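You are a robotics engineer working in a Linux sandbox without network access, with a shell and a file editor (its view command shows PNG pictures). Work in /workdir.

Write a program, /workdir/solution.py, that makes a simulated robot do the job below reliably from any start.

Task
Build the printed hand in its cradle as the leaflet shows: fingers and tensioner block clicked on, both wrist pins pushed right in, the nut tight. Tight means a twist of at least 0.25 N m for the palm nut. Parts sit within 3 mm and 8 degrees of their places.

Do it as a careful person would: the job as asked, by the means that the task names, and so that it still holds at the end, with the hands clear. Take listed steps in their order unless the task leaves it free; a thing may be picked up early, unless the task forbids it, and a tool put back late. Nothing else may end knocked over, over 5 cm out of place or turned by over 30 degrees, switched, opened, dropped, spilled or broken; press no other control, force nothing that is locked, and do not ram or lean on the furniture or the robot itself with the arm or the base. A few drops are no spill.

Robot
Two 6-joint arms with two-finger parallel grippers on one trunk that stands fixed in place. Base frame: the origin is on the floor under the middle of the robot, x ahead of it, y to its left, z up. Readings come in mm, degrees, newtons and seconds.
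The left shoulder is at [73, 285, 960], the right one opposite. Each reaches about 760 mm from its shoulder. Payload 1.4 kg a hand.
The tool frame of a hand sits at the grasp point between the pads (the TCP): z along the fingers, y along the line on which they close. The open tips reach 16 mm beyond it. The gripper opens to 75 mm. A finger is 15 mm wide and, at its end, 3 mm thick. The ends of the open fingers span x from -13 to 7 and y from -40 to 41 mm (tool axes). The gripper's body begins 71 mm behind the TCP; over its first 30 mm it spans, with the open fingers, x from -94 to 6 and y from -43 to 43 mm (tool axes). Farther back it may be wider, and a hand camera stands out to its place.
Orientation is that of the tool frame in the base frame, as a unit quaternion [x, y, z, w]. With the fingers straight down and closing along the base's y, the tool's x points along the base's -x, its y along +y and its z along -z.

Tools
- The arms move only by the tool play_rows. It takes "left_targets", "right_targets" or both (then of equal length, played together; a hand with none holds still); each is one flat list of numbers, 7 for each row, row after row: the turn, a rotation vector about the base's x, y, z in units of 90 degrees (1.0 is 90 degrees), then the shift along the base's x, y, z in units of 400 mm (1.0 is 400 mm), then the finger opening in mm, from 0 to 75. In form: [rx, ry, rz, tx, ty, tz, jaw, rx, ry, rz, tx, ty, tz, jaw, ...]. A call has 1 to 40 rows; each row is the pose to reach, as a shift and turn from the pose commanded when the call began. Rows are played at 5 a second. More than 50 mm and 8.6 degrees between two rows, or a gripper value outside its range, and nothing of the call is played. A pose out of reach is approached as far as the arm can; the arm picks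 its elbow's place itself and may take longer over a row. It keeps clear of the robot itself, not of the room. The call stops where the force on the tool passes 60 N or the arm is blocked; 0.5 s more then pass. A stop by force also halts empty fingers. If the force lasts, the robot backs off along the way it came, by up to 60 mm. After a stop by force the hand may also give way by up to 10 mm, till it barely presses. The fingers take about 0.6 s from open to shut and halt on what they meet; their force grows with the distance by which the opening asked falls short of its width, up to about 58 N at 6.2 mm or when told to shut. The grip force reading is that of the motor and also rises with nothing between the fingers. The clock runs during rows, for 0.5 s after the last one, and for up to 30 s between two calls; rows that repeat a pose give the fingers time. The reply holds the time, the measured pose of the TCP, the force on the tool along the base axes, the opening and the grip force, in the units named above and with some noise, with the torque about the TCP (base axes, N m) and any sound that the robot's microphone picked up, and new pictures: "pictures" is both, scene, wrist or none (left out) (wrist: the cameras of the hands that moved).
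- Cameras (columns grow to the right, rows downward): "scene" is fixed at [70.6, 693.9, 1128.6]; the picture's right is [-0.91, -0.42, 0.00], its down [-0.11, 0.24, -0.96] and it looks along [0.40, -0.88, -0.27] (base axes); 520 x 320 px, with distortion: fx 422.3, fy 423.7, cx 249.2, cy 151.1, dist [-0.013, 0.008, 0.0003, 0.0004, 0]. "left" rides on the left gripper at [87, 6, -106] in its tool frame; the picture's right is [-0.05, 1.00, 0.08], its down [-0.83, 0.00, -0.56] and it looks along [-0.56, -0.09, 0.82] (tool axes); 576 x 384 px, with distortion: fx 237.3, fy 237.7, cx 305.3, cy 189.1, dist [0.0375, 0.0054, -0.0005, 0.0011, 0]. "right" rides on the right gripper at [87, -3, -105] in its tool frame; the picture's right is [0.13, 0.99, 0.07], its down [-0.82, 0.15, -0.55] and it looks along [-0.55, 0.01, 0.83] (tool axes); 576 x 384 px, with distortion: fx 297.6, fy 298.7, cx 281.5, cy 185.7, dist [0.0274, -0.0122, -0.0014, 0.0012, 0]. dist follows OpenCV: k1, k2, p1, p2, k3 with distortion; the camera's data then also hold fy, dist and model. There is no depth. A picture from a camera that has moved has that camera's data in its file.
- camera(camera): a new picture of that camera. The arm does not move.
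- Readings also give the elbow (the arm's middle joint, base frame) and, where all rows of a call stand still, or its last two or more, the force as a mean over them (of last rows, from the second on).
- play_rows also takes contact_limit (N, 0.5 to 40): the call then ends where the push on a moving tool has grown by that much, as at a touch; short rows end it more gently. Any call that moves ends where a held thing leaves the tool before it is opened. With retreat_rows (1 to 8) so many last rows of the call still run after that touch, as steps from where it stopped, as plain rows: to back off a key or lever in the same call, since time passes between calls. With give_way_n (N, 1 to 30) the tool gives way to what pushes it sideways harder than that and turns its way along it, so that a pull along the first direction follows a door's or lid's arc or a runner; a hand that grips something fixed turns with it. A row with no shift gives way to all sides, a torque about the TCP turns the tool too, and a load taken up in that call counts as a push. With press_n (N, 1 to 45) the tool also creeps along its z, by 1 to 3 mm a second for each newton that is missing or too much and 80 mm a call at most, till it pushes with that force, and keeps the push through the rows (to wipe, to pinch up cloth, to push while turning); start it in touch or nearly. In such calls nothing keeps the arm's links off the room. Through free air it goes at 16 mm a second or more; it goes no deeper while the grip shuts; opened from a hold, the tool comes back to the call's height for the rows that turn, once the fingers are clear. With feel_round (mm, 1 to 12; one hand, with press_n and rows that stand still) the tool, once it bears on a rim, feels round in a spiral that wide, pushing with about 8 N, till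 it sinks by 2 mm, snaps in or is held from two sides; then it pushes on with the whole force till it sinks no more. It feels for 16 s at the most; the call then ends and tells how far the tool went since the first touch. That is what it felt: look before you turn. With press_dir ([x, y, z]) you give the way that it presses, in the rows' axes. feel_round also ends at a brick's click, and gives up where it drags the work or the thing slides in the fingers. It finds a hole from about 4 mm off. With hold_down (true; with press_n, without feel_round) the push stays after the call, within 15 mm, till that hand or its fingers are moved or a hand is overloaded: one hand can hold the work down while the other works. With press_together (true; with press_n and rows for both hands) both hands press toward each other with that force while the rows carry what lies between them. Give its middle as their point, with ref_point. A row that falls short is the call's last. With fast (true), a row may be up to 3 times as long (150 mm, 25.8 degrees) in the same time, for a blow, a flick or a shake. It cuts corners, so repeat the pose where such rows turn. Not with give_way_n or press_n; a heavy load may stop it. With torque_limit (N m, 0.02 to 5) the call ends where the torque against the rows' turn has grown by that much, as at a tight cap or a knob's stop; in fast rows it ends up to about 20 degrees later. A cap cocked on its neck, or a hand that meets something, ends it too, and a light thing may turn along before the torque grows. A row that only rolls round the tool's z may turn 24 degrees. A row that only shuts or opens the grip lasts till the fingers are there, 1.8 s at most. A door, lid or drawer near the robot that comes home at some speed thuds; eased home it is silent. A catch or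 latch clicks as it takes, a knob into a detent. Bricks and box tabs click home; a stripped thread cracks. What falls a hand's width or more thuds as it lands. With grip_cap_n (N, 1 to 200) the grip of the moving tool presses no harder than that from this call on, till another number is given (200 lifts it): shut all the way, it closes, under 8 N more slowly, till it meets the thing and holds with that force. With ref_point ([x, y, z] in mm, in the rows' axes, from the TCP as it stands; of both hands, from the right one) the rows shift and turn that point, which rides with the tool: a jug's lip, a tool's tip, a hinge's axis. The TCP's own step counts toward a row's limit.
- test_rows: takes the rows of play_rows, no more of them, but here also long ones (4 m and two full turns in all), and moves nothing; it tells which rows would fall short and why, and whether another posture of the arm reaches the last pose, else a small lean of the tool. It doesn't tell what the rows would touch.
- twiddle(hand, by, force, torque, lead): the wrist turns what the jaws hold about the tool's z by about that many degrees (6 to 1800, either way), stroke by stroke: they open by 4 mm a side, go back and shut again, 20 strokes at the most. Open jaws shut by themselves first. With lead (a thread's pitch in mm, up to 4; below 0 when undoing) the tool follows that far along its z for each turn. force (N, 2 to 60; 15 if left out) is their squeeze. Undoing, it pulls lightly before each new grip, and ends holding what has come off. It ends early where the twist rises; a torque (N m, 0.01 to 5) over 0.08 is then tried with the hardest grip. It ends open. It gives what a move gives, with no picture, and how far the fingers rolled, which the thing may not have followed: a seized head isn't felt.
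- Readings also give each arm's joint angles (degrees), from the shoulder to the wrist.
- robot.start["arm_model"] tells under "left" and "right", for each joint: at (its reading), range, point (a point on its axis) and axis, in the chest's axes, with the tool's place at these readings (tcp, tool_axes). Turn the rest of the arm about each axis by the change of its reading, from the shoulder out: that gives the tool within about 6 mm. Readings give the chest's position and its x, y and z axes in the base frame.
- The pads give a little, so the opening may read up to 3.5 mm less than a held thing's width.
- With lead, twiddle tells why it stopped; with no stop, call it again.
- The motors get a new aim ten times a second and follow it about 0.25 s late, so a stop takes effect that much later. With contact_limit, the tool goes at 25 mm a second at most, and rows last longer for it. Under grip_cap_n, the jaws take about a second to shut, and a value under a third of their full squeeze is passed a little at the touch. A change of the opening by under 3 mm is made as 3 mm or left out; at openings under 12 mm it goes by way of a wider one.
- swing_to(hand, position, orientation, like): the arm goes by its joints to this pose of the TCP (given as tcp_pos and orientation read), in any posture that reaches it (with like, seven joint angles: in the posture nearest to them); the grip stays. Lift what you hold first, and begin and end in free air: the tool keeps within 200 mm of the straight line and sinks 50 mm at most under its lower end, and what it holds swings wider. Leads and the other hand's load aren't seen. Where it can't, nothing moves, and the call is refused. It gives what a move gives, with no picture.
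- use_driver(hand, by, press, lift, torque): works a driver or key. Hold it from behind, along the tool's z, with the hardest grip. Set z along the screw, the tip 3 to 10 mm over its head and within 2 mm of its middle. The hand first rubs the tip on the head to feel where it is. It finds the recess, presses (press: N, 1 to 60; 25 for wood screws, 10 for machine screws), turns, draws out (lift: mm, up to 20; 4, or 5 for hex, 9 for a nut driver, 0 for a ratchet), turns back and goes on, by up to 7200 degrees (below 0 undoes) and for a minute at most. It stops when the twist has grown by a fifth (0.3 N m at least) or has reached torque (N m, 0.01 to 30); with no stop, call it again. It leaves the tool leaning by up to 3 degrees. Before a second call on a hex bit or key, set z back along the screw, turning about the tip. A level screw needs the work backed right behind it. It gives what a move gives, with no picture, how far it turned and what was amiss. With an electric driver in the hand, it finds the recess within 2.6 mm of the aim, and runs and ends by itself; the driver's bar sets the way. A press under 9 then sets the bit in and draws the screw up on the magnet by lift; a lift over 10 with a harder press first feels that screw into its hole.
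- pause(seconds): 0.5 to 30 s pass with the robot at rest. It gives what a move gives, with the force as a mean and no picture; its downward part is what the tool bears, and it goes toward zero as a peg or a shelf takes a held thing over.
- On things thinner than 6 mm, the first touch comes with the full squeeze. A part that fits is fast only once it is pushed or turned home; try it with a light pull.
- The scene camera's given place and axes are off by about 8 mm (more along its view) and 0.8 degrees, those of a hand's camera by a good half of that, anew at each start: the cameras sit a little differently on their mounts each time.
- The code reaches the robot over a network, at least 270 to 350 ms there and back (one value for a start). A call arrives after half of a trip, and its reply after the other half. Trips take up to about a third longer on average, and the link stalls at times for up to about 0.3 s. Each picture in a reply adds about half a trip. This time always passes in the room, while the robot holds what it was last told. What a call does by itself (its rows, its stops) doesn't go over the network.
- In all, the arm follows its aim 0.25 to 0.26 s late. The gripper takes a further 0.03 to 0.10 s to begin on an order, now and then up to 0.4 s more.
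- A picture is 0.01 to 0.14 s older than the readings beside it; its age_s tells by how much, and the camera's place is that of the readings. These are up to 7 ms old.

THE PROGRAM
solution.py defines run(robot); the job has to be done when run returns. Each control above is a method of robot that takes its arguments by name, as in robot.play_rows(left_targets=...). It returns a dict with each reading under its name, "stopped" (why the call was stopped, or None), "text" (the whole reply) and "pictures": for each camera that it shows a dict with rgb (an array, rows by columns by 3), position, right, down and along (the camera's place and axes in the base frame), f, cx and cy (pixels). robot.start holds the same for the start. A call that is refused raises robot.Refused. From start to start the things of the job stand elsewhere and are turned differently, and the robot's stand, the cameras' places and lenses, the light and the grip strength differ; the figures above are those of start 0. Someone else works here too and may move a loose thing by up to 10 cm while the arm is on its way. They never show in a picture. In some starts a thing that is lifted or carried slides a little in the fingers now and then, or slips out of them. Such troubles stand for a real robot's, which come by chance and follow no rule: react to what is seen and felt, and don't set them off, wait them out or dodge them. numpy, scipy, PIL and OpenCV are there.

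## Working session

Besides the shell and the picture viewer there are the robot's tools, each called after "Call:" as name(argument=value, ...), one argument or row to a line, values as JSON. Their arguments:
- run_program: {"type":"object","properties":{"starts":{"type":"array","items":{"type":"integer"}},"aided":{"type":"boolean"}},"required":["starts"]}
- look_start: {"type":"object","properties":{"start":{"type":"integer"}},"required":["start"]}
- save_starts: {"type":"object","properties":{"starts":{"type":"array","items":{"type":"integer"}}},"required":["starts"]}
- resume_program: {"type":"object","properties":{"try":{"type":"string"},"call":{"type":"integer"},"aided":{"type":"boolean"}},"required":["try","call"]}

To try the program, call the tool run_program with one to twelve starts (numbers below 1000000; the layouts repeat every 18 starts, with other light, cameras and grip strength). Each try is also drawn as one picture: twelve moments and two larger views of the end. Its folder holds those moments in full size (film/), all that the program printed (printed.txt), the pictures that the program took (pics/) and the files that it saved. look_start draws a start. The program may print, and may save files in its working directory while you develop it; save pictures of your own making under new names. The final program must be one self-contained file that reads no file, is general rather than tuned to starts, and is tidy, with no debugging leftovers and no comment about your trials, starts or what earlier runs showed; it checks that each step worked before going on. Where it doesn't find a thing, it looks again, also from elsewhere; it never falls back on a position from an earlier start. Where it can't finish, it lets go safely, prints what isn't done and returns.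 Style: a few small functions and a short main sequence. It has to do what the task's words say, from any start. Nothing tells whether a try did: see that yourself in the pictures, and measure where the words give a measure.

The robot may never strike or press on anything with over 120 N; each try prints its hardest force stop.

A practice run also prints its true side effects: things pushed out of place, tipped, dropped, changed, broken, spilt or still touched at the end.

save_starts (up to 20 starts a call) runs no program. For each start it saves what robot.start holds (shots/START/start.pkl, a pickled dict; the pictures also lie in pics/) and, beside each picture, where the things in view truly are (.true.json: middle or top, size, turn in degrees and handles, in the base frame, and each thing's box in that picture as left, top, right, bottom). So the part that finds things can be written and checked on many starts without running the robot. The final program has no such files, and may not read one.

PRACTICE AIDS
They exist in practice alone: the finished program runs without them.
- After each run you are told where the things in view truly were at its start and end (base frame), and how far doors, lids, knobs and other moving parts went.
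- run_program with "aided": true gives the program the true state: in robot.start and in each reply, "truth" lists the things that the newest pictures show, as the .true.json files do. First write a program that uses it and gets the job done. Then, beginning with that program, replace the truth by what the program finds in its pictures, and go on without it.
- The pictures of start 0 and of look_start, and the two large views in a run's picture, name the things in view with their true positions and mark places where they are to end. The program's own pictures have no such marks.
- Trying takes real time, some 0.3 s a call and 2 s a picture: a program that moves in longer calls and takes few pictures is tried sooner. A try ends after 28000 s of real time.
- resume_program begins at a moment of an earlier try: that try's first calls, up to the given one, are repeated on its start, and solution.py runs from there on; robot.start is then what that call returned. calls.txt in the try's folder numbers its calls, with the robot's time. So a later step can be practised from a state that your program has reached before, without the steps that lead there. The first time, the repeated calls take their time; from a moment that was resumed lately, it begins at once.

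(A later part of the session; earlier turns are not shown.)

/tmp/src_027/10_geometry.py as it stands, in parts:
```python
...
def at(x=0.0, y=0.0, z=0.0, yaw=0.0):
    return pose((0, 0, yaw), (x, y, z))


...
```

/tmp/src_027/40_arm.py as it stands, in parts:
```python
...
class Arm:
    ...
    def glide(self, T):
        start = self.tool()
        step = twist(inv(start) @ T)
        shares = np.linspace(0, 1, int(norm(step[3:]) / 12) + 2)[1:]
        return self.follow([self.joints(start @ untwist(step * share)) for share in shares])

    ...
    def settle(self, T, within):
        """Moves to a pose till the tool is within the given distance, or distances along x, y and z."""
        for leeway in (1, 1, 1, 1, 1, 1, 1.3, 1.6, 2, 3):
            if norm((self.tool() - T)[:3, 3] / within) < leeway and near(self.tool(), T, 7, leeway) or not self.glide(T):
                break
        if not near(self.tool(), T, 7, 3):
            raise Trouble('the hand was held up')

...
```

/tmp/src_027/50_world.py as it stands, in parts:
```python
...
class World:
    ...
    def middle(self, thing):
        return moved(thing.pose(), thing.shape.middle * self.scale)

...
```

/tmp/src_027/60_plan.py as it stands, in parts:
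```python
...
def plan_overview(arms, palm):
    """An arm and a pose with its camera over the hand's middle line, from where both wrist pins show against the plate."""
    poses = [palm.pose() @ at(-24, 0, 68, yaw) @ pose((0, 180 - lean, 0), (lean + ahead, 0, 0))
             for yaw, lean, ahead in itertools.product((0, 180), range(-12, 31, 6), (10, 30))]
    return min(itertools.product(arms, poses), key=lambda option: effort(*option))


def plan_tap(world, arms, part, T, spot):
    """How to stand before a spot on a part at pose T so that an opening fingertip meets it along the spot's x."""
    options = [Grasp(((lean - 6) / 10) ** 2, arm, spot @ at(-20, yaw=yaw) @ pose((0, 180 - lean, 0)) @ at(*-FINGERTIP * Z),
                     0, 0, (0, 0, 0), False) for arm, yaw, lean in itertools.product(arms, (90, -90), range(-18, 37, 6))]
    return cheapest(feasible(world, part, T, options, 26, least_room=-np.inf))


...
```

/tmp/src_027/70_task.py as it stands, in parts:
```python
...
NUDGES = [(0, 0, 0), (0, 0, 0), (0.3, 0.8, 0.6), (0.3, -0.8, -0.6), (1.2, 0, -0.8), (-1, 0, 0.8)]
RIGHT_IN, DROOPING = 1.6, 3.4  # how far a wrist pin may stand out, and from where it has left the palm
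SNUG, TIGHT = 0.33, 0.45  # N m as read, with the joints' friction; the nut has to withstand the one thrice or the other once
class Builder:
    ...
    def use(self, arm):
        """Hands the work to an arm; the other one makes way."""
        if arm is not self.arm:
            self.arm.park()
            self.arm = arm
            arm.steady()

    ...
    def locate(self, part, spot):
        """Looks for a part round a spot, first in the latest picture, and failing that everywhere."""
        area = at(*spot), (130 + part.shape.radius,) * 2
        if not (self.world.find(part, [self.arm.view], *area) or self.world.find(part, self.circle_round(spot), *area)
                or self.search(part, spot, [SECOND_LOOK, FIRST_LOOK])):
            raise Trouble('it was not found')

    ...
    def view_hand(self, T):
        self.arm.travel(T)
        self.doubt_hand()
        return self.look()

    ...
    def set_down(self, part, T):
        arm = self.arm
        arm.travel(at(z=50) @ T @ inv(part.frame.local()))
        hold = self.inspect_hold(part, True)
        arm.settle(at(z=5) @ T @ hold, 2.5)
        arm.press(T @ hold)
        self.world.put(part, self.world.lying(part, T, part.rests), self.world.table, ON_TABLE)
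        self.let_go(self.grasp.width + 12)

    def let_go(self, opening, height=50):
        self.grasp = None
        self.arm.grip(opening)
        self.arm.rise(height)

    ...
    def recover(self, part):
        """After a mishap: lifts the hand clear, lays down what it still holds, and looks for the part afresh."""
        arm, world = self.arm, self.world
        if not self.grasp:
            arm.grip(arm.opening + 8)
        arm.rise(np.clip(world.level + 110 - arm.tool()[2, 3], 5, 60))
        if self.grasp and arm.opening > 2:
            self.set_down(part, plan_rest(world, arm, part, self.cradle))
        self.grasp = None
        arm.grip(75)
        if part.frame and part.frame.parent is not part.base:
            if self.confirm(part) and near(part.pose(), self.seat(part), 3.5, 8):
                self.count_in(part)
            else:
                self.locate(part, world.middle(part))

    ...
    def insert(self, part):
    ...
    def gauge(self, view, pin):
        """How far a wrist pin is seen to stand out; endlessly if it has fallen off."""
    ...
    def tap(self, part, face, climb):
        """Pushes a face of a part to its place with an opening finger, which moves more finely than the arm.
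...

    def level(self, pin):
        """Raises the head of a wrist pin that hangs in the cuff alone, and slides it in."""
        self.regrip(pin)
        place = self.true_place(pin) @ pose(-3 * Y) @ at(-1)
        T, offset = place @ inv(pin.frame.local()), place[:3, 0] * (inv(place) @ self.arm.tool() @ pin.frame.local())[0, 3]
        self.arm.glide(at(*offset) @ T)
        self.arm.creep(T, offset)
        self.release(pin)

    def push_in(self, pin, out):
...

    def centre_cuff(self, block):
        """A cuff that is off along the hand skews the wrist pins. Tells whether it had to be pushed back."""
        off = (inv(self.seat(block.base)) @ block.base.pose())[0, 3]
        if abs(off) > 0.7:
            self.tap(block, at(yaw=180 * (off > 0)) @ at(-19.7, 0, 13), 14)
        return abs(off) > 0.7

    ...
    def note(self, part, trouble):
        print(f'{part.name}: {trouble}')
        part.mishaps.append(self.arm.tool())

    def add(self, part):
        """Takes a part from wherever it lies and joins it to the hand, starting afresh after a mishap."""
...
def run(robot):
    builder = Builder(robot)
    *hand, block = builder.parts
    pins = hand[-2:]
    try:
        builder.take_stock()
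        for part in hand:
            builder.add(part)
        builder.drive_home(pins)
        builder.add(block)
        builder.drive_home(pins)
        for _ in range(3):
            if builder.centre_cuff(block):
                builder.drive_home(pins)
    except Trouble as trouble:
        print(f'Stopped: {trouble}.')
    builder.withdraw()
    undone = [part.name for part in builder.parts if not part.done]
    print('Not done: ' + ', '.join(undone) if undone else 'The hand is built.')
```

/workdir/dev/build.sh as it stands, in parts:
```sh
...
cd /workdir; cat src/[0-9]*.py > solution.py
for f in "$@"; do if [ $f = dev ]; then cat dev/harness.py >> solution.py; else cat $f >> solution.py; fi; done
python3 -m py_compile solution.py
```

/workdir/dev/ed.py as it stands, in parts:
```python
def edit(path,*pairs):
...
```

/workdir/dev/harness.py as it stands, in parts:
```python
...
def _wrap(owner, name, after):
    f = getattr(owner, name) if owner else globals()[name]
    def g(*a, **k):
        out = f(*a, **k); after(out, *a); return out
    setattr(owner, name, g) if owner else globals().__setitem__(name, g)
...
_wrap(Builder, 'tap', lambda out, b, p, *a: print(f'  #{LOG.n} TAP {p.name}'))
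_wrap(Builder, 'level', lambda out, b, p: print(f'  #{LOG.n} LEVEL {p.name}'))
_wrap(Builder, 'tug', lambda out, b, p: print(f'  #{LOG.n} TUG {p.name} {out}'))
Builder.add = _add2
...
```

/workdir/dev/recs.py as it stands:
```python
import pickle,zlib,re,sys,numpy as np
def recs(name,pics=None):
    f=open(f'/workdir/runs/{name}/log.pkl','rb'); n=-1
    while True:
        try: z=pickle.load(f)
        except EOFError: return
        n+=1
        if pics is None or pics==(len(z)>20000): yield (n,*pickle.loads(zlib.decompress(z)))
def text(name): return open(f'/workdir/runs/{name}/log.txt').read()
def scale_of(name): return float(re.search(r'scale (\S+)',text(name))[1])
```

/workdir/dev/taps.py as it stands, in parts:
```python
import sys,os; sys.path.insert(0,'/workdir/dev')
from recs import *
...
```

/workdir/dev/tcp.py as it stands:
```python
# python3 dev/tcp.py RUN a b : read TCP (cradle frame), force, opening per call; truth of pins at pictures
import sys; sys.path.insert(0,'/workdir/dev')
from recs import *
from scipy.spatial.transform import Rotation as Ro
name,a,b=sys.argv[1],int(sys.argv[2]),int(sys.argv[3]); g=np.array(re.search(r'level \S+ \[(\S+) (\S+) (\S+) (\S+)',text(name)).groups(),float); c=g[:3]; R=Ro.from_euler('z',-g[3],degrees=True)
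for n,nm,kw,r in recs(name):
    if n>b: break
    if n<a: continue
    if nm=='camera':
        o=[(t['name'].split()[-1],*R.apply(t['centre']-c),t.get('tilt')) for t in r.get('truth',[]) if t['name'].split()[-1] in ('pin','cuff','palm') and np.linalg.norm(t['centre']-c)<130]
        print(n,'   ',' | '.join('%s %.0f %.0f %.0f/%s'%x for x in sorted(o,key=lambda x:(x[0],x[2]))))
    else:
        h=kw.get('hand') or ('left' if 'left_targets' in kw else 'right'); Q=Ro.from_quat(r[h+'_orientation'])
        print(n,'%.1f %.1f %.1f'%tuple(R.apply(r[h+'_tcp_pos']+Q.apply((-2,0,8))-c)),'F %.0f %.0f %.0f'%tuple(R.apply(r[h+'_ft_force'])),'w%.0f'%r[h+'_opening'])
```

```bash
cd /workdir && cat dev/ed.py && cat > /tmp/e.py <<'E'
import sys; sys.path.insert(0,'/workdir/dev')
from ed import edit
edit('src/70_task.py',
 ("RIGHT_IN, DROOPING = 1.6, 3.4  # how far a wrist pin may stand out, and from where it has left the palm","RIGHT_IN = 1.6  # how far a wrist pin may stand out"),
 ("        arm.settle(at(z=5) @ T @ hold, 2.5)\n","        arm.glide(at(z=5) @ T @ hold)\n"),
 ("""        if self.grasp and arm.opening > 2:
""","""        if self.grasp and arm.opening > 2:
            self.grasp = self.grasp._replace(width=arm.opening)
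"""),
 (("    def level(self, pin):","    def centre_cuff("),'''    def push_in(self, pin, out, jammed):
        """Taps a wrist pin in. One that has fallen off or jammed is put in afresh."""
        if out == np.inf:
            pin.mounted = False
            self.locate(pin, self.world.middle(pin))
        if pin.mounted and not jammed:
            self.tap(pin, at(-12, 0, 1.5), 30)
        else:
            pin.mounted = False
            self.add(pin)

    def drive_home(self, pins):
        """Whatever shifts the cuff works the wrist pins out, so they are put back till all are seen to be right in."""
        pushed = []
        for _ in range(24):
            arm, T = plan_overview(self.arms, self.parts[0])
            self.use(arm)
            arm.jaw = 75
            view = self.view_hand(T)
            outs = {pin: self.gauge(view, pin) for pin in pins}
            wanting = [pin for pin in pins if not pin.done and len(pin.mishaps) < 4]
            if not wanting:
                return
            pin = min(wanting, key=lambda pin: (outs[pin] == np.inf, -outs[pin]))
            jammed = pushed[-3:] == [pin] * 3
            pushed.append(None if jammed else pin)
            try:
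                self.push_in(pin, outs[pin], jammed)
            except Trouble as trouble:
                self.note(pin, trouble)
                self.let_go(self.arm.opening + 8)

'''),
 ("""    *hand, block = builder.parts
    pins = hand[-2:]
""","""    *hand, first_pin, second_pin, block = builder.parts
    pins = [first_pin, second_pin]
"""),
 ("""        for part in hand:
            builder.add(part)
        builder.drive_home(pins)
        builder.add(block)
        builder.drive_home(pins)
""","""        for part in hand + [first_pin]:
            builder.add(part)
        builder.drive_home([first_pin])
        for part in second_pin, block:
            builder.add(part)
            builder.drive_home(pins)
"""))
edit('src/60_plan.py',("spot @ at(-20, yaw=yaw)","spot @ at(-21, yaw=yaw)"))
edit('dev/harness.py',("_wrap(Builder, 'level', lambda out, b, p: print(f'  #{LOG.n} LEVEL {p.name}'))\n",""))
E
python3 /tmp/e.py && grep -n "def centre_cuff" -B3 src/70_task.py && dev/build.sh dev /tmp/only.py && rm -rf /tmp/src_028 && cp -r src /tmp/src_028
```

```text
def edit(path,*pairs):
    path='/workdir/'+path; s=open(path).read()
    for old,new in pairs:
        if isinstance(old,tuple):
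            a=s.index(old[0]); b=s.index(old[1],a) if old[1] else len(s); s=s[:a]+new+s[b:]
        else:
            assert s.count(old)==1,(path,old,s.count(old)); s=s.replace(old,new)
    open(path,'w').write(s)
391-                self.note(pin, trouble)
392-                self.let_go(self.arm.opening + 8)
393-
394:    def centre_cuff(self, block):
```

Call:
run_program(
  starts=[58,66,67,55,71,84,74,75],
  aided=true,
)

```text
start 58: the program ran to its end; ended at 602 s after 396 calls; force stops 0; side effects: none; picture: runs/028_start58/film.png
truly, at the start (base frame, mm): printed palm middle [333.0, -132.0, 751.0], turned -114.0 degrees; tendon bar middle [477.0, -723.0, 740.0], turned 11.0 degrees; palm cover middle [441.0, -150.0, 738.0], turned -167.0 degrees; forearm cuff middle [503.0, 75.0, 758.0], turned -28.0 degrees; wrist pin middle [249.0, -320.0, 741.0], turned -95.0 degrees; wrist pin middle [480.0, -540.0, 741.0], turned -86.0 degrees; thumb link middle [347.0, -649.0, 742.0], turned 29.0 degrees; thumb tip middle [396.0, -587.0, 742.0], turned -146.0 degrees; finger link middle [237.0, -588.0, 742.0], turned 119.0 degrees; finger tip middle [543.0, -458.0, 742.0], turned -100.0 degrees; finger link middle [486.0, -25.0, 742.0], turned 104.0 degrees; finger tip middle [262.0, -414.0, 742.0], turned -25.0 degrees; finger link middle [446.0, -539.0, 742.0], turned 170.0 degrees; finger tip middle [574.0, -234.0, 742.0], turned 152.0 degrees; finger link middle [542.0, -109.0, 742.0], turned -150.0 degrees; finger tip middle [464.0, -483.0, 742.0], turned -63.0 degrees
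truly, at the end (base frame, mm): printed palm middle [444.0, -339.0, 771.0], turned -91.0 degrees; tendon bar middle [477.0, -723.0, 740.0], turned 11.0 degrees; palm cover middle [441.0, -150.0, 738.0], turned -167.0 degrees; forearm cuff middle [356.0, -347.0, 778.0], turned -91.0 degrees; wrist pin middle [398.0, -385.0, 765.0], turned 140.0 degrees; thumb link middle [347.0, -649.0, 742.0], turned 29.0 degrees; thumb tip middle [396.0, -587.0, 742.0], turned -146.0 degrees; finger link middle [237.0, -588.0, 742.0], turned 119.0 degrees; finger tip middle [543.0, -458.0, 742.0], turned -100.0 degrees; finger link middle [486.0, -25.0, 742.0], turned 104.0 degrees; finger tip middle [262.0, -414.0, 742.0], turned -25.0 degrees; finger link middle [446.0, -539.0, 742.0], turned 170.0 degrees; finger tip middle [574.0, -234.0, 742.0], turned 152.0 degrees; finger link middle [542.0, -109.0, 742.0], turned -150.0 degrees; finger tip middle [464.0, -483.0, 742.0], turned -63.0 degrees; palm nut middle [270.0, 47.0, 739.0], turned 163.0 degrees

start 66: the program ran to its end; ended at 1663 s after 901 calls; force stops 0; side effects: none; picture: runs/028_start66/film.png
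truly, at the start (base frame, mm): printed palm middle [617.0, 276.0, 762.0], turned 114.0 degrees; tendon bar middle [269.0, 106.0, 750.0], turned -91.0 degrees; palm cover middle [659.0, 153.0, 748.0], turned 32.0 degrees; forearm cuff middle [473.0, 92.0, 769.0], turned 77.0 degrees; wrist pin middle [338.0, 149.0, 751.0], turned 139.0 degrees; thumb link middle [337.0, -489.0, 752.0], turned 167.0 degrees; thumb tip middle [453.0, -242.0, 752.0], turned 168.0 degrees; finger link middle [428.0, -439.0, 752.0], turned 111.0 degrees; finger tip middle [279.0, -208.0, 752.0], turned -170.0 degrees; finger link middle [285.0, -7.0, 752.0], turned -5.0 degrees; finger tip middle [298.0, -285.0, 752.0], turned 139.0 degrees; finger link middle [535.0, -326.0, 752.0], turned 146.0 degrees; finger tip middle [404.0, -504.0, 752.0], turned 14.0 degrees; finger link middle [395.0, -406.0, 752.0], turned -64.0 degrees; finger tip middle [478.0, -413.0, 752.0], turned -143.0 degrees; palm nut middle [595.0, 123.0, 749.0], turned 69.0 degrees
truly, at the end (base frame, mm): printed palm middle [486.0, -101.0, 782.0], turned -85.0 degrees; tendon bar middle [269.0, 106.0, 750.0], turned -91.0 degrees; palm cover middle [659.0, 153.0, 748.0], turned 32.0 degrees; forearm cuff middle [396.0, -120.0, 789.0], turned -84.0 degrees; wrist pin middle [443.0, -153.0, 776.0], turned 10.0 degrees; wrist pin middle [435.0, -76.0, 776.0], turned -142.0 degrees; thumb link middle [337.0, -489.0, 752.0], turned 167.0 degrees; thumb tip middle [453.0, -242.0, 752.0], turned 169.0 degrees; finger link middle [428.0, -439.0, 752.0], turned 111.0 degrees; finger tip middle [279.0, -208.0, 752.0], turned -170.0 degrees; finger link middle [285.0, -7.0, 752.0], turned -5.0 degrees; finger tip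 middle [298.0, -285.0, 752.0], turned 139.0 degrees; finger link middle [535.0, -326.0, 752.0], turned 146.0 degrees; finger tip middle [404.0, -504.0, 752.0], turned 14.0 degrees; finger link middle [395.0, -406.0, 752.0], turned -64.0 degrees; finger tip middle [478.0, -413.0, 752.0], turned -143.0 degrees

start 67: the program ran to its end; ended at 512 s after 298 calls; force stops 0; side effects: none; picture: runs/028_start67/film.png
truly, at the start (base frame, mm): printed palm middle [351.0, -94.0, 760.0], turned -90.0 degrees; tendon bar middle [355.0, -458.0, 749.0], turned -38.0 degrees; palm cover middle [548.0, -84.0, 747.0], turned 4.0 degrees; forearm cuff middle [532.0, 47.0, 768.0], turned -88.0 degrees; wrist pin middle [243.0, -324.0, 750.0], turned -164.0 degrees; wrist pin middle [245.0, -251.0, 750.0], turned 129.0 degrees; thumb link middle [516.0, -695.0, 751.0], turned 87.0 degrees; thumb tip middle [482.0, -123.0, 751.0], turned -75.0 degrees; finger link middle [394.0, -653.0, 751.0], turned 128.0 degrees; finger tip middle [306.0, 124.0, 751.0], turned -153.0 degrees; finger link middle [504.0, -596.0, 751.0], turned -89.0 degrees; finger tip middle [414.0, 15.0, 751.0], turned 52.0 degrees; finger link middle [251.0, -4.0, 751.0], turned -31.0 degrees; finger tip middle [474.0, -476.0, 751.0], turned 149.0 degrees; finger link middle [312.0, -504.0, 751.0], turned -96.0 degrees; finger tip middle [574.0, -188.0, 751.0], turned 0.0 degrees
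truly, at the end (base frame, mm): printed palm middle [444.0, -320.0, 780.0], turned -89.0 degrees; tendon bar middle [355.0, -458.0, 749.0], turned -38.0 degrees; forearm cuff middle [354.0, -331.0, 788.0], turned -89.0 degrees; wrist pin middle [398.0, -368.0, 775.0], turned -22.0 degrees; thumb link middle [516.0, -695.0, 751.0], turned 87.0 degrees; finger link middle [394.0, -653.0, 751.0], turned 128.0 degrees; finger tip middle [306.0, 124.0, 751.0], turned -153.0 degrees; finger link middle [504.0, -596.0, 751.0], turned -89.0 degrees; finger link middle [251.0, -4.0, 751.0], turned -31.0 degrees; finger tip middle [474.0, -476.0, 751.0], turned 149.0 degrees; finger link middle [312.0, -504.0, 751.0], turned -96.0 degrees; palm nut middle [566.0, -605.0, 748.0], turned 56.0 degrees; switch board middle [482.0, 725.0, 751.0], turned -93.0 degrees

start 55: the program ran to its end; ended at 610 s after 334 calls; force stops 0; side effects: none; picture: runs/028_start55/film.png
truly, at the start (base frame, mm): printed palm middle [526.0, 55.0, 759.0], turned 24.0 degrees; tendon bar middle [325.0, -771.0, 749.0], turned -58.0 degrees; palm cover middle [404.0, -52.0, 746.0], turned 110.0 degrees; forearm cuff middle [261.0, -108.0, 766.0], turned -160.0 degrees; wrist pin middle [498.0, -200.0, 750.0], turned -92.0 degrees; wrist pin middle [574.0, -555.0, 750.0], turned -153.0 degrees; thumb link middle [294.0, -557.0, 750.0], turned 59.0 degrees; thumb tip middle [419.0, -398.0, 750.0], turned -61.0 degrees; finger link middle [490.0, -539.0, 750.0], turned -102.0 degrees; finger tip middle [334.0, -511.0, 750.0], turned 101.0 degrees; finger link middle [531.0, -105.0, 750.0], turned 21.0 degrees; finger tip middle [271.0, 54.0, 750.0], turned 104.0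 degrees; finger link middle [571.0, -446.0, 750.0], turned 23.0 degrees; finger tip middle [223.0, -268.0, 750.0], turned 76.0 degrees; finger link middle [238.0, -629.0, 750.0], turned -89.0 degrees; finger tip middle [309.0, 128.0, 750.0], turned 14.0 degrees
truly, at the end (base frame, mm): printed palm middle [398.0, -275.0, 778.0], turned -82.0 degrees; tendon bar middle [325.0, -771.0, 749.0], turned -58.0 degrees; palm cover middle [404.0, -52.0, 746.0], turned 110.0 degrees; forearm cuff middle [316.0, -295.0, 785.0], turned -83.0 degrees; wrist pin middle [360.0, -325.0, 772.0], turned -21.0 degrees; thumb link middle [294.0, -557.0, 750.0], turned 59.0 degrees; thumb tip middle [419.0, -398.0, 750.0], turned -61.0 degrees; finger link middle [490.0, -539.0, 750.0], turned -102.0 degrees; finger tip middle [334.0, -511.0, 750.0], turned 101.0 degrees; finger link middle [531.0, -105.0, 750.0], turned 21.0 degrees; finger tip middle [271.0, 54.0, 750.0], turned 104.0 degrees; finger link middle [571.0, -446.0, 750.0], turned 23.0 degrees; finger tip middle [223.0, -268.0, 750.0], turned 76.0 degrees; finger link middle [238.0, -629.0, 750.0], turned -89.0 degrees; finger tip middle [309.0, 128.0, 750.0], turned 14.0 degrees; palm nut middle [301.0, -618.0, 748.0], turned -65.0 degrees

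start 71: the program ran to its end; ended at 592 s after 360 calls; force stops 0; side effects: none; picture: runs/028_start71/film.png
truly, at the start (base frame, mm): printed palm middle [586.0, 65.0, 755.0], turned 40.0 degrees; tendon bar middle [246.0, -390.0, 743.0], turned 97.0 degrees; palm cover middle [421.0, -118.0, 740.0], turned 127.0 degrees; forearm cuff middle [280.0, -106.0, 763.0], turned -105.0 degrees; wrist pin middle [239.0, -265.0, 744.0], turned 77.0 degrees; wrist pin middle [483.0, -686.0, 744.0], turned -93.0 degrees; thumb link middle [373.0, -13.0, 745.0], turned 165.0 degrees; thumb tip middle [453.0, -497.0, 745.0], turned -82.0 degrees; finger link middle [634.0, -504.0, 745.0], turned -123.0 degrees; finger tip middle [599.0, -441.0, 745.0], turned -160.0 degrees; finger link middle [444.0, -23.0, 745.0], turned -86.0 degrees; finger tip middle [480.0, 58.0, 745.0], turned 57.0 degrees; finger link middle [390.0, -557.0, 745.0], turned 103.0 degrees; finger tip middle [403.0, -620.0, 745.0], turned -177.0 degrees; finger link middle [576.0, -656.0, 745.0], turned -10.0 degrees; finger tip middle [474.0, -581.0, 745.0], turned 58.0 degrees
truly, at the end (base frame, mm): printed palm middle [451.0, -363.0, 776.0], turned -84.0 degrees; tendon bar middle [246.0, -390.0, 743.0], turned 97.0 degrees; palm cover middle [421.0, -118.0, 740.0], turned 127.0 degrees; forearm cuff middle [356.0, -383.0, 784.0], turned -84.0 degrees; wrist pin middle [406.0, -418.0, 770.0], turned -18.0 degrees; wrist pin middle [398.0, -340.0, 770.0], turned -151.0 degrees; thumb tip middle [453.0, -497.0, 745.0], turned -82.0 degrees; finger link middle [634.0, -504.0, 745.0], turned -123.0 degrees; finger tip middle [599.0, -441.0, 745.0], turned -160.0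 degrees; finger link middle [444.0, -23.0, 745.0], turned -86.0 degrees; finger tip middle [480.0, 58.0, 745.0], turned 57.0 degrees; finger link middle [390.0, -557.0, 745.0], turned 103.0 degrees; finger tip middle [403.0, -620.0, 745.0], turned -177.0 degrees; finger link middle [576.0, -656.0, 745.0], turned -10.0 degrees; finger tip middle [474.0, -581.0, 745.0], turned 58.0 degrees; palm nut middle [560.0, -543.0, 742.0], turned 14.0 degrees

start 84: the program ran to its end; ended at 801 s after 454 calls; force stops 0; side effects: none; picture: runs/028_start84/film.png
truly, at the start (base frame, mm): printed palm middle [617.0, 276.0, 762.0], turned 114.0 degrees; tendon bar middle [269.0, 106.0, 750.0], turned -91.0 degrees; palm cover middle [659.0, 153.0, 748.0], turned 32.0 degrees; forearm cuff middle [473.0, 92.0, 769.0], turned 77.0 degrees; wrist pin middle [338.0, 149.0, 751.0], turned 139.0 degrees; wrist pin middle [485.0, 292.0, 751.0], turned -105.0 degrees; thumb link middle [337.0, -489.0, 752.0], turned 167.0 degrees; thumb tip middle [453.0, -242.0, 752.0], turned 168.0 degrees; finger link middle [428.0, -439.0, 752.0], turned 111.0 degrees; finger tip middle [279.0, -208.0, 752.0], turned -170.0 degrees; finger link middle [285.0, -7.0, 752.0], turned -5.0 degrees; finger tip middle [298.0, -285.0, 752.0], turned 139.0 degrees; finger link middle [535.0, -326.0, 752.0], turned 146.0 degrees; finger tip middle [404.0, -504.0, 752.0], turned 14.0 degrees; finger link middle [395.0, -406.0, 752.0], turned -64.0 degrees; finger tip middle [478.0, -413.0, 752.0], turned -143.0 degrees
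truly, at the end (base frame, mm): printed palm middle [486.0, -101.0, 782.0], turned -84.0 degrees; palm cover middle [659.0, 153.0, 748.0], turned 32.0 degrees; forearm cuff middle [397.0, -120.0, 789.0], turned -85.0 degrees; wrist pin middle [437.0, -79.0, 776.0], turned 23.0 degrees; wrist pin middle [444.0, -154.0, 776.0], turned 164.0 degrees; thumb link middle [337.0, -489.0, 752.0], turned 167.0 degrees; thumb tip middle [453.0, -242.0, 752.0], turned 168.0 degrees; finger link middle [428.0, -439.0, 752.0], turned 111.0 degrees; finger link middle [535.0, -326.0, 752.0], turned 146.0 degrees; finger tip middle [404.0, -504.0, 752.0], turned 14.0 degrees; finger link middle [395.0, -406.0, 752.0], turned -64.0 degrees; finger tip middle [478.0, -413.0, 752.0], turned -143.0 degrees; palm nut middle [595.0, 123.0, 749.0], turned 69.0 degrees; tensioner block middle [390.0, -121.0, 813.0], turned -85.0 degrees

start 74: the program ran to its end; ended at 532 s after 345 calls; force stops 0; side effects: none; picture: runs/028_start74/film.png
truly, at the start (base frame, mm): printed palm middle [276.0, -181.0, 764.0], turned 53.0 degrees; tendon bar middle [360.0, -467.0, 754.0], turned 103.0 degrees; palm cover middle [352.0, 9.0, 752.0], turned -101.0 degrees; forearm cuff middle [461.0, -93.0, 771.0], turned 14.0 degrees; wrist pin middle [439.0, -226.0, 755.0], turned -110.0 degrees; wrist pin middle [318.0, -537.0, 755.0], turned 60.0 degrees; thumb link middle [240.0, 29.0, 756.0], turned -161.0 degrees; thumb tip middle [197.0, -332.0, 756.0], turned -137.0 degrees; finger link middle [386.0, 136.0, 756.0], turned 36.0 degrees; finger tip middle [191.0, -545.0, 756.0], turned 128.0 degrees; finger link middle [248.0, -474.0, 756.0], turned -65.0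 degrees; finger tip middle [370.0, -559.0, 756.0], turned 174.0 degrees; finger link middle [436.0, -482.0, 756.0], turned -3.0 degrees; finger tip middle [519.0, 59.0, 756.0], turned 50.0 degrees; finger link middle [412.0, -720.0, 756.0], turned 127.0 degrees; finger tip middle [257.0, -583.0, 756.0], turned 23.0 degrees
truly, at the end (base frame, mm): printed palm middle [366.0, -342.0, 783.0], turned -94.0 degrees; tendon bar middle [360.0, -467.0, 754.0], turned 103.0 degrees; palm cover middle [352.0, 9.0, 752.0], turned -101.0 degrees; forearm cuff middle [281.0, -347.0, 790.0], turned -93.0 degrees; wrist pin middle [319.0, -383.0, 778.0], turned -26.0 degrees; finger link middle [386.0, 136.0, 756.0], turned 36.0 degrees; finger tip middle [191.0, -545.0, 756.0], turned 128.0 degrees; finger link middle [248.0, -474.0, 756.0], turned -65.0 degrees; finger tip middle [370.0, -559.0, 756.0], turned 174.0 degrees; finger link middle [436.0, -482.0, 756.0], turned -3.0 degrees; finger link middle [412.0, -720.0, 756.0], turned 127.0 degrees; finger tip middle [257.0, -583.0, 756.0], turned 23.0 degrees; tensioner block middle [274.0, -346.0, 812.0], turned -93.0 degrees; switch board middle [484.0, 697.0, 757.0], turned -97.0 degrees

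start 75: the program ran to its end; ended at 540 s after 307 calls; force stops 0; side effects: none; picture: runs/028_start75/film.png
truly, at the start (base frame, mm): printed palm middle [234.0, -111.0, 749.0], turned -73.0 degrees; tendon bar middle [183.0, -349.0, 739.0], turned 5.0 degrees; palm cover middle [486.0, -71.0, 737.0], turned 0.0 degrees; forearm cuff middle [633.0, 8.0, 756.0], turned -120.0 degrees; wrist pin middle [226.0, 6.0, 740.0], turned 144.0 degrees; wrist pin middle [253.0, -571.0, 740.0], turned 69.0 degrees; thumb link middle [311.0, -198.0, 741.0], turned -160.0 degrees; thumb tip middle [282.0, -850.0, 741.0], turned -128.0 degrees; finger link middle [477.0, -619.0, 741.0], turned -165.0 degrees; finger tip middle [401.0, -579.0, 741.0], turned -160.0 degrees; finger link middle [442.0, -117.0, 741.0], turned -128.0 degrees; finger tip middle [140.0, -631.0, 741.0], turned -23.0 degrees; finger link middle [418.0, 48.0, 741.0], turned -34.0 degrees; finger tip middle [175.0, -756.0, 741.0], turned -79.0 degrees; finger link middle [292.0, 128.0, 741.0], turned -77.0 degrees; finger tip middle [535.0, -262.0, 741.0], turned 23.0 degrees
truly, at the end (base frame, mm): printed palm middle [368.0, -344.0, 768.0], turned -94.0 degrees; tendon bar middle [183.0, -349.0, 739.0], turned 5.0 degrees; palm cover middle [486.0, -71.0, 737.0], turned 0.0 degrees; forearm cuff middle [285.0, -348.0, 775.0], turned -94.0 degrees; wrist pin middle [323.0, -386.0, 763.0], turned -19.0 degrees; thumb link middle [311.0, -198.0, 741.0], turned -160.0 degrees; thumb tip middle [282.0, -850.0, 741.0], turned -128.0 degrees; finger link middle [477.0, -619.0, 741.0], turned -165.0 degrees; finger tip middle [401.0, -579.0, 741.0], turned -160.0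 degrees; finger link middle [442.0, -117.0, 741.0], turned -128.0 degrees; finger tip middle [140.0, -631.0, 741.0], turned -23.0 degrees; finger link middle [418.0, 48.0, 741.0], turned -34.0 degrees; finger tip middle [175.0, -756.0, 741.0], turned -79.0 degrees; finger link middle [292.0, 128.0, 741.0], turned -77.0 degrees; finger tip middle [535.0, -262.0, 741.0], turned 23.0 degrees; palm nut middle [282.0, -488.0, 738.0], turned 96.0 degrees
```

```bash
cd /workdir; python3 dev/pinlog.py 028 | sed 's/!N:green.*//'; python3 dev/taps.py 028 | cut -c1-200 | awk '{split($4,a,">"); if (a[1]>3.2) print}'
```

```text
55 OKc# vf OKf#199 0.8 vs OKs#257 2.0/0.0 Tf -0.5/-0.2 vt BR snap@33 OKt#331 1.5/0.5 
58 OKc# vf vf vf vf vf vf !f:it_did_not_go_in vf OKf#321 -0.8 vs OKs#361 0.8/-0.8 snap@6 vt OKt#393 1.5/1.2 
66 OKc# vf OKf#291 1.0 vs vs vs vs vs OKs#433 inf/-0.2 vf OKf#486 1.0/inf !s:the_grip_missed !s:it_was_not_found Error
67 OKc# vf OKf#171 1.0 vs OKs#224 1.0/1.8 Ts 1.8/0.2 Tf -1.0/0.5 snap@7 vt OKt#283 0.0/1.8 Ts 0.5/0.5 
71 OKc# vf OKf#184 0.5 vs OKs#244 2.0/0.5 Tf -1.2/1.8 Ts -0.2/-0.2 vt vt vt BR snap@21 OKt#343 -0.2/0.5 Tt 0.0/0.5 
74 OKc# vf vf vf vf vf OKf#206 -0.2 vs OKs#237 1.8/1.2 Tf -0.5/1.8 Ts 0.2/-0.2 snap@10 vt OKt#301 0.8/1.5 Tt 2.5/3.0 Ts 3.2/-0.5 Tf -0.2/-0.2 
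75 OKc# vf OKf#213 -0.8 vs OKs#248 0.8/1.2 snap@12 vt OKt#292 1.2/1.0 !S:the_hand_was_held_up. 
84 OKc# vf OKf#237 2.2 Tf 0.0 vs OKs#319 3.8/0.5 Tf 0.8/1.0 vt BR snap@21 OKt#397 1.5/2.5 Ts 5.2/-0.5 Tf -0.5/2.2 Ts 1.2/-0.2 Traceback (most recent call last):
  File "/workdir/dev/taps.py", line 21, in <module>
    print(name[-2:],n,w,'%.1f>%.1f other %.1f>%.1f cy %.1f>%.1f |'%(G[a][w],G[b][w],G[a][o],G[b][o],sg[1]*G[a]['c'][4],sg[1]*G[b]['c'][4]),path,'| F %.0f %.0f %.0f'%tuple((C[k1-1][1]-C[k1][1])*sg))
                                                                                    ~~~~^^^
KeyError: 's'
```

```bash
cd /workdir && for s in 58 74; do grep -h "PLAN first\|LOWER first" runs/028_start$s/log.txt | cut -c1-170; done;  grep -h "PLAN sec\|LOWER sec\|GAUGE" runs/028_start66/log.txt | cut -c1-170; tail -8 runs/028_start75/log.txt | cut -c1-330
```

```text
#131 t=61 PLAN first wrist pin at [482 -542 742 94 0] right cost 11 w 18 lean 6  relay [392 -518 742 -135 0]
#154 t=62 PLAN first wrist pin at [392 -518 742 -135 0] right cost 2 w 18 lean -12  
  #185 LOWER first wrist pin [-0.5 -0.2 -1.1 -6.7 0.5 -0.3] base [-0.8 0.3 1.2 3.5 -2.4 -0.1]
  #205 LOWER first wrist pin [-0.3 0.7 -1.3 -7.9 0.4 -1.1] base [-0.2 0.3 1.6 3.4 -1.4 0.1]
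  #219 LOWER first wrist pin [-0.5 0.5 -0.9 -7.9 0.1 0.5] base [-0.4 0.4 1.5 2.3 -1.4 0.1]
  #235 LOWER first wrist pin [-0.4 1.2 -2.5 -8.0 0.4 -0.3] base [-0.1 0.5 2.0 2.5 -1.7 0.1]
  #249 LOWER first wrist pin [-1.1 0.7 -1.4 -7.8 -0.1 -0.8] base [-0.5 0.7 1.7 3.0 -1.8 0.0]
  #267 LOWER first wrist pin [-0.6 2.3 -0.6 -7.7 -0.2 -0.3] base [-0.0 0.6 1.3 3.5 -1.4 0.1]
#277 t=71 PLAN first wrist pin at [369 -62 742 105 0] right cost 2 w 18 lean -24  
  #316 LOWER first wrist pin [0.7 0.0 0.0 0.3 0.4 -0.7] base [0.0 0.1 1.2 0.1 -0.2 0.2]
#109 t=63 PLAN first wrist pin at [441 -223 755 -109 0] right cost 2 w 17 lean -12  
  #141 LOWER first wrist pin [-0.2 1.5 -1.3 -7.2 0.3 -0.8] base [-0.1 0.1 1.4 3.7 -1.1 0.1]
  #155 LOWER first wrist pin [-0.5 1.4 -0.9 -6.9 -0.2 -0.2] base [-0.3 0.2 1.7 3.9 -1.5 0.1]
  #173 LOWER first wrist pin [-0.0 1.3 -1.0 -7.1 0.0 -0.3] base [-0.3 0.3 1.4 2.5 -1.2 0.1]
  #186 LOWER first wrist pin [-0.0 1.8 -2.1 -7.3 0.5 -0.6] base [-0.0 -0.0 2.0 3.1 -1.3 0.1]
  #201 LOWER first wrist pin [0.3 0.2 -1.2 0.8 0.6 -0.3] base [-0.2 0.1 1.2 -0.1 -0.3 0.2]
  #293 GAUGE first wrist pin 1.0 e=0.68 cuff [0.1 0.1 0.5 -0.2 -0.2 0.2] | true [-0.4 0.2 0.4] 3 96
#293 t=76 PLAN second wrist pin at [484 291 751 75 0] left cost 1 w 18 lean -12  relay [371 78 751 120 0]
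#312 t=78 PLAN second wrist pin at [371 78 751 120 0] right cost 12 w 18 lean -6  
  #350 LOWER second wrist pin [1.8 1.4 0.7 -5.0 -0.9 -2.3] base [0.1 0.2 -0.6 -0.7 0.3 0.2]
  #372 LOWER second wrist pin [0.4 0.3 1.2 -3.6 -1.1 -2.4] base [0.0 0.3 -1.0 -0.7 0.8 0.3]
  #389 LOWER second wrist pin [-0.7 0.6 0.7 -6.3 0.5 2.3] base [-0.4 -0.5 -0.9 -2.3 1.5 0.3]
  #409 LOWER second wrist pin [1.7 1.1 1.3 -1.7 -1.1 -2.8] base [0.1 0.2 -1.0 -0.5 0.7 0.2]
  #428 LOWER second wrist pin [0.2 -2.6 -0.1 0.6 0.8 -0.8] base [0.6 -0.8 -0.7 -2.4 1.0 0.1]
  #436 GAUGE first wrist pin inf e=0.10 cuff [-0.0 -0.0 -0.8 0.1 0.2 0.1] | true [-8.3 73.5 -0.5] -149 96
  #436 GAUGE second wrist pin -0.2 e=0.46 cuff [-0.0 -0.0 -0.8 0.1 0.2 0.1] | true [-0.2 -0.1 -0.8] -149 96
  #488 GAUGE first wrist pin 1.0 e=0.51 cuff [-0.0 -0.1 1.0 0.0 -0.8 0.1] | true [-0.5 0.3 -0.3] 10 95
  #488 GAUGE second wrist pin inf e=0.16 cuff [-0.0 -0.1 1.0 0.0 -0.8 0.1] | true [-1.9 0.3 -0.6] -142 98
#579 t=108 PLAN second wrist pin at [220 531 752 -165 0] left cost 1 w 18 lean -12  relay [371 78 752 120 0]
#605 t=113 PLAN second wrist pin at [221 531 752 -164 0] left cost 1 w 18 lean -12  relay [371 78 752 120 0]
#641 t=119 PLAN second wrist pin at [221 532 752 -166 0] left cost 4 w 27 lean -18  relay [371 78 752 120 0]
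  #287 hold w=23.2 e=0.52 c=0.69 lat 0.1 ray 0.2 rot 0.1 [0.1 1.3 -0.1 -1.0 -0.1 0.1] 
  #287 LOWER tensioner block [0.3 0.3 0.5 -0.5 -0.1 1.6] base [-0.2 -0.1 0.1 1.2 -0.5 0.2]
  #292 RESULT tensioner block e=0.74 c=0.61 lat 3.1 ray 0.9 rot 1.0 [-0.1 0.3 0.1 0.1 -0.1 0.0] 
  #292 FAST tensioner block True real=579
  #294 GAUGE first wrist pin 1.2 e=0.39 cuff [-0.1 -0.0 0.1 1.5 -0.1 0.3] | true [0.6 0.9 -0.6] -17 96
  #294 GAUGE second wrist pin 1.0 e=0.32 cuff [-0.1 -0.0 0.1 1.5 -0.1 0.3] | true [1.1 0.5 -0.7] -96 95
Stopped: the hand was held up.
Not done: green link, yellow link, orange link, red link, purple link, green tip, yellow tip, orange tip, red tip, purple tip, tendon bar, cover, nut
```

```bash
cd /workdir && grep -h "RESULT cuff" runs/02[78]*/log.txt | cut -c1-130 | sed 's/e=.*rot//'; python3 dev/tcp.py 028_start58 174 205 | cut -c1-100 | paste - - ; echo; python3 dev/tcp.py 028_start66 336 389 | cut -c1-100 | paste - -
```

```text
  #144 RESULT cuff  0.4 [-0.3 0.0 0.2 2.8 -0.1 0.2] | true [-1.4 1.2 2.5] -83 0
  #116 RESULT cuff  0.5 [-0.1 0.4 0.0 0.6 -0.3 0.2] | true [-0.8 -1.1 0.4] -91 0
  #144 RESULT cuff  0.6 [-0.3 -0.1 -0.1 0.8 0.2 0.2] | true [-1.2 -0.0 1.5] -94 0
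  #113 RESULT cuff  0.3 [-0.2 0.1 0.3 0.8 0.4 0.2] | true [-1.0 1.3 1.6] -83 0
  #211 RESULT cuff  0.3 [-0.0 0.2 -0.2 -0.8 1.3 0.1] | true [-0.9 -0.5 1.7] -84 0
  #103 RESULT cuff  0.6 [-0.0 0.2 0.5 -0.0 0.2 0.1] | true [0.4 -0.5 1.6] -89 0
  #130 RESULT cuff  0.4 [0.2 0.3 -0.2 1.2 -0.5 0.2] | true [-1.4 -0.3 1.6] -91 0
  #148 RESULT cuff  0.5 [-0.3 0.1 0.4 1.3 -0.2 0.1] | true [-1.1 1.4 2.1] -83 0
  #131 RESULT cuff  0.2 [0.0 -0.0 0.1 2.4 -0.5 0.2] | true [-1.1 -0.8 0.6] -91 0
  #233 RESULT cuff  0.4 [-0.0 -0.0 -0.8 1.6 1.5 0.3] | true [-0.2 -0.6 1.6] -85 0
  #114 RESULT cuff  0.5 [-0.3 -0.1 -0.0 1.2 -0.4 0.2] | true [-0.6 0.8 1.6] -89 0
  #141 RESULT cuff  0.3 [0.1 0.0 0.1 1.0 0.1 0.2] | true [0.4 -0.6 1.5] -84 0
  #109 RESULT cuff  0.5 [-0.2 -0.1 0.1 3.0 -0.2 0.3] | true [-0.7 0.1 1.5] -94 0
  #176 RESULT cuff  1.1 [-0.2 -0.2 0.3 1.7 -0.4 0.2] | true [-0.7 0.7 1.1] -93 0
  #182 RESULT cuff  0.6 [-0.0 -0.2 -0.4 0.8 0.8 0.1] | true [-0.7 0.1 1.0] -84 0
174 -21.6 -65.0 14.7 F 3 -1 -1 w16	175 -20.3 -64.5 16.5 F -0 -0 -1 w16
176 -19.8 -64.8 16.1 F 2 -2 -1 w16	177 -22.6 -64.6 15.5 F -2 0 1 w16
178 -19.9 -65.1 15.0 F 2 -1 -0 w16	179 -20.7 -60.5 15.4 F 4 -2 -2 w16
180 -21.1 -56.8 15.6 F 2 -1 -1 w16	181 -21.0 -53.6 14.8 F 2 -2 -0 w16
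182 -20.9 -52.1 15.6 F -1 -1 1 w16	183 -20.2 -51.8 15.6 F 1 -4 -0 w16
184 -20.6 -50.6 15.8 F 2 -8 0 w16	185     cuff -62 -1 26/0 | palm 23 9 19/0 | pin -19 -43 14/89
186 -21.6 -63.7 15.2 F -4 1 1 w16	187     cuff -62 -1 26/0 | palm 23 9 19/0 | pin -20 -53 14/89
188 -21.2 -70.5 16.7 F -2 2 1 w16	189     cuff -62 -1 26/0 | palm 23 9 19/0 | pin -19 -59 15/89
190 -22.7 -64.0 15.3 F -0 -1 -0 w16	191 -22.9 -62.8 15.3 F 2 -2 -2 w16
192 -18.6 -65.4 18.1 F -3 2 0 w16	193 -21.2 -64.8 14.5 F 0 -0 2 w16
194 -21.7 -63.8 14.5 F 2 -2 -2 w16	195 -21.7 -64.9 17.6 F -2 1 -0 w16
196 -19.6 -66.2 16.7 F 3 -2 -0 w16	197 -22.2 -63.3 15.3 F 1 -1 1 w16
198 -21.1 -64.0 15.4 F -3 2 1 w16	199 -20.4 -60.1 15.1 F 4 -3 -3 w16
200 -21.0 -57.6 16.7 F 3 -0 -0 w16	201 -20.2 -55.0 15.8 F 1 -2 -1 w16
202 -20.1 -52.2 15.0 F 2 -2 -1 w16	203 -20.3 -51.8 15.1 F 3 -3 -2 w16
204 -20.7 -50.4 15.2 F -2 -4 1 w16	205     cuff -62 -0 26/0 | palm 23 9 19/0 | pin -19 -43 13/89

336 -20.3 62.9 21.2 F 6 4 -0 w17	337 -20.1 64.5 22.6 F -2 -3 0 w17
338     cuff -66 -0 27/0 | palm 25 9 20/0 | pin -22 -38 14/96 | pin -23 59 17/91	339 -18.1 63.0 21.8 F 5 4 -1 w17
340 -19.1 61.4 22.0 F 6 5 -2 w17	341 -18.7 62.5 23.5 F -6 -4 1 w17
342 -18.8 60.8 20.1 F 1 2 2 w17	343 -19.8 59.9 21.6 F -1 -1 0 w17
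344 -16.0 57.4 23.2 F 7 4 -2 w17	345 -18.7 53.5 24.0 F -5 -3 -0 w17
346 -16.7 53.8 24.1 F 3 3 -0 w17	347 -18.6 48.5 17.5 F -4 -3 0 w17
348 -17.9 44.2 16.9 F -1 -0 0 w17	349 -17.6 43.8 16.9 F 5 3 -0 w17
350     cuff -66 -1 27/0 | palm 25 9 20/0 | pin -23 -41 14/98 | pin -23 40 14/91	351 -19.1 58.6 19.3 F -1 -2 -0 w17
352     cuff -66 -1 27/0 | palm 24 10 20/0 | pin -6 -119 -9/92 | pin -25 52 16/91	353 -19.9 63.6 22.7 F -4 -3 1 w17
354 -17.9 65.9 19.6 F -6 -5 0 w17	355     cuff -66 -1 27/0 | palm 24 10 20/0 | pin -4 -119 -11/90 | pin -20 60 14/93
356 -19.5 59.3 18.9 F 5 5 -1 w17	357 -19.8 58.9 23.8 F -5 -3 -1 w17
358 -18.3 60.2 24.1 F -5 -3 0 w17	359 -19.2 59.6 21.1 F 1 -0 2 w17
360 -24.0 56.5 16.0 F 3 3 -1 w17	361 -20.3 60.1 23.5 F 0 1 -1 w17
362 -20.2 58.8 23.2 F -7 -4 0 w17	363 -20.1 58.5 19.2 F 3 1 0 w17
364 -16.4 62.5 30.8 F 5 2 -1 w17	365 -20.5 58.5 21.8 F -5 -4 1 w17
366 -18.3 56.1 22.1 F 3 3 -2 w17	367 -18.9 52.2 19.4 F 6 5 -2 w17
368 -18.8 51.8 19.7 F 4 4 -0 w17	369 -19.2 45.3 20.6 F 1 2 -1 w17
370 -18.4 42.3 17.3 F 1 1 -1 w17	371 -18.3 42.0 17.6 F 6 4 -1 w17
372     cuff -66 -1 27/0 | palm 24 10 20/0 | pin -4 -119 -11/90 | pin -23 38 14/93	373 -20.5 56.7 19.4 F 4 2 -0 w17
374     cuff -66 -1 27/0 | palm 24 11 20/0 | pin -4 -119 -11/90 | pin -25 51 16/93	375 -22.3 60.8 23.6 F -3 -4 1 w17
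376 -15.7 64.9 21.8 F 3 1 0 w17	377     cuff -66 -1 27/0 | palm 24 11 20/0 | pin -4 -119 -11/90 | pin -19 59 17/93
378 -18.4 58.2 20.1 F 7 4 -2 w17	379 -17.3 58.1 26.5 F -3 -2 -0 w17
380 -22.0 55.1 9.7 F -2 -1 0 w17	381 -17.4 58.1 20.0 F -3 -2 -1 w17
382 -17.0 59.1 23.9 F 5 3 -1 w17	383 -18.4 58.5 23.5 F -3 -3 1 w17
384 -17.9 58.2 21.6 F -1 -1 0 w17	385 -20.1 53.9 17.2 F 5 3 -1 w17
386 -17.4 52.7 22.6 F 5 5 -1 w17	387 -16.6 51.7 21.2 F 3 5 -2 w17
388 -18.1 44.7 22.7 F -1 3 0 w17	389     cuff -67 -1 30/3 | palm 24 10 21/2 | pin -4 -119 -11/90 | pin -24 42 19/93
```

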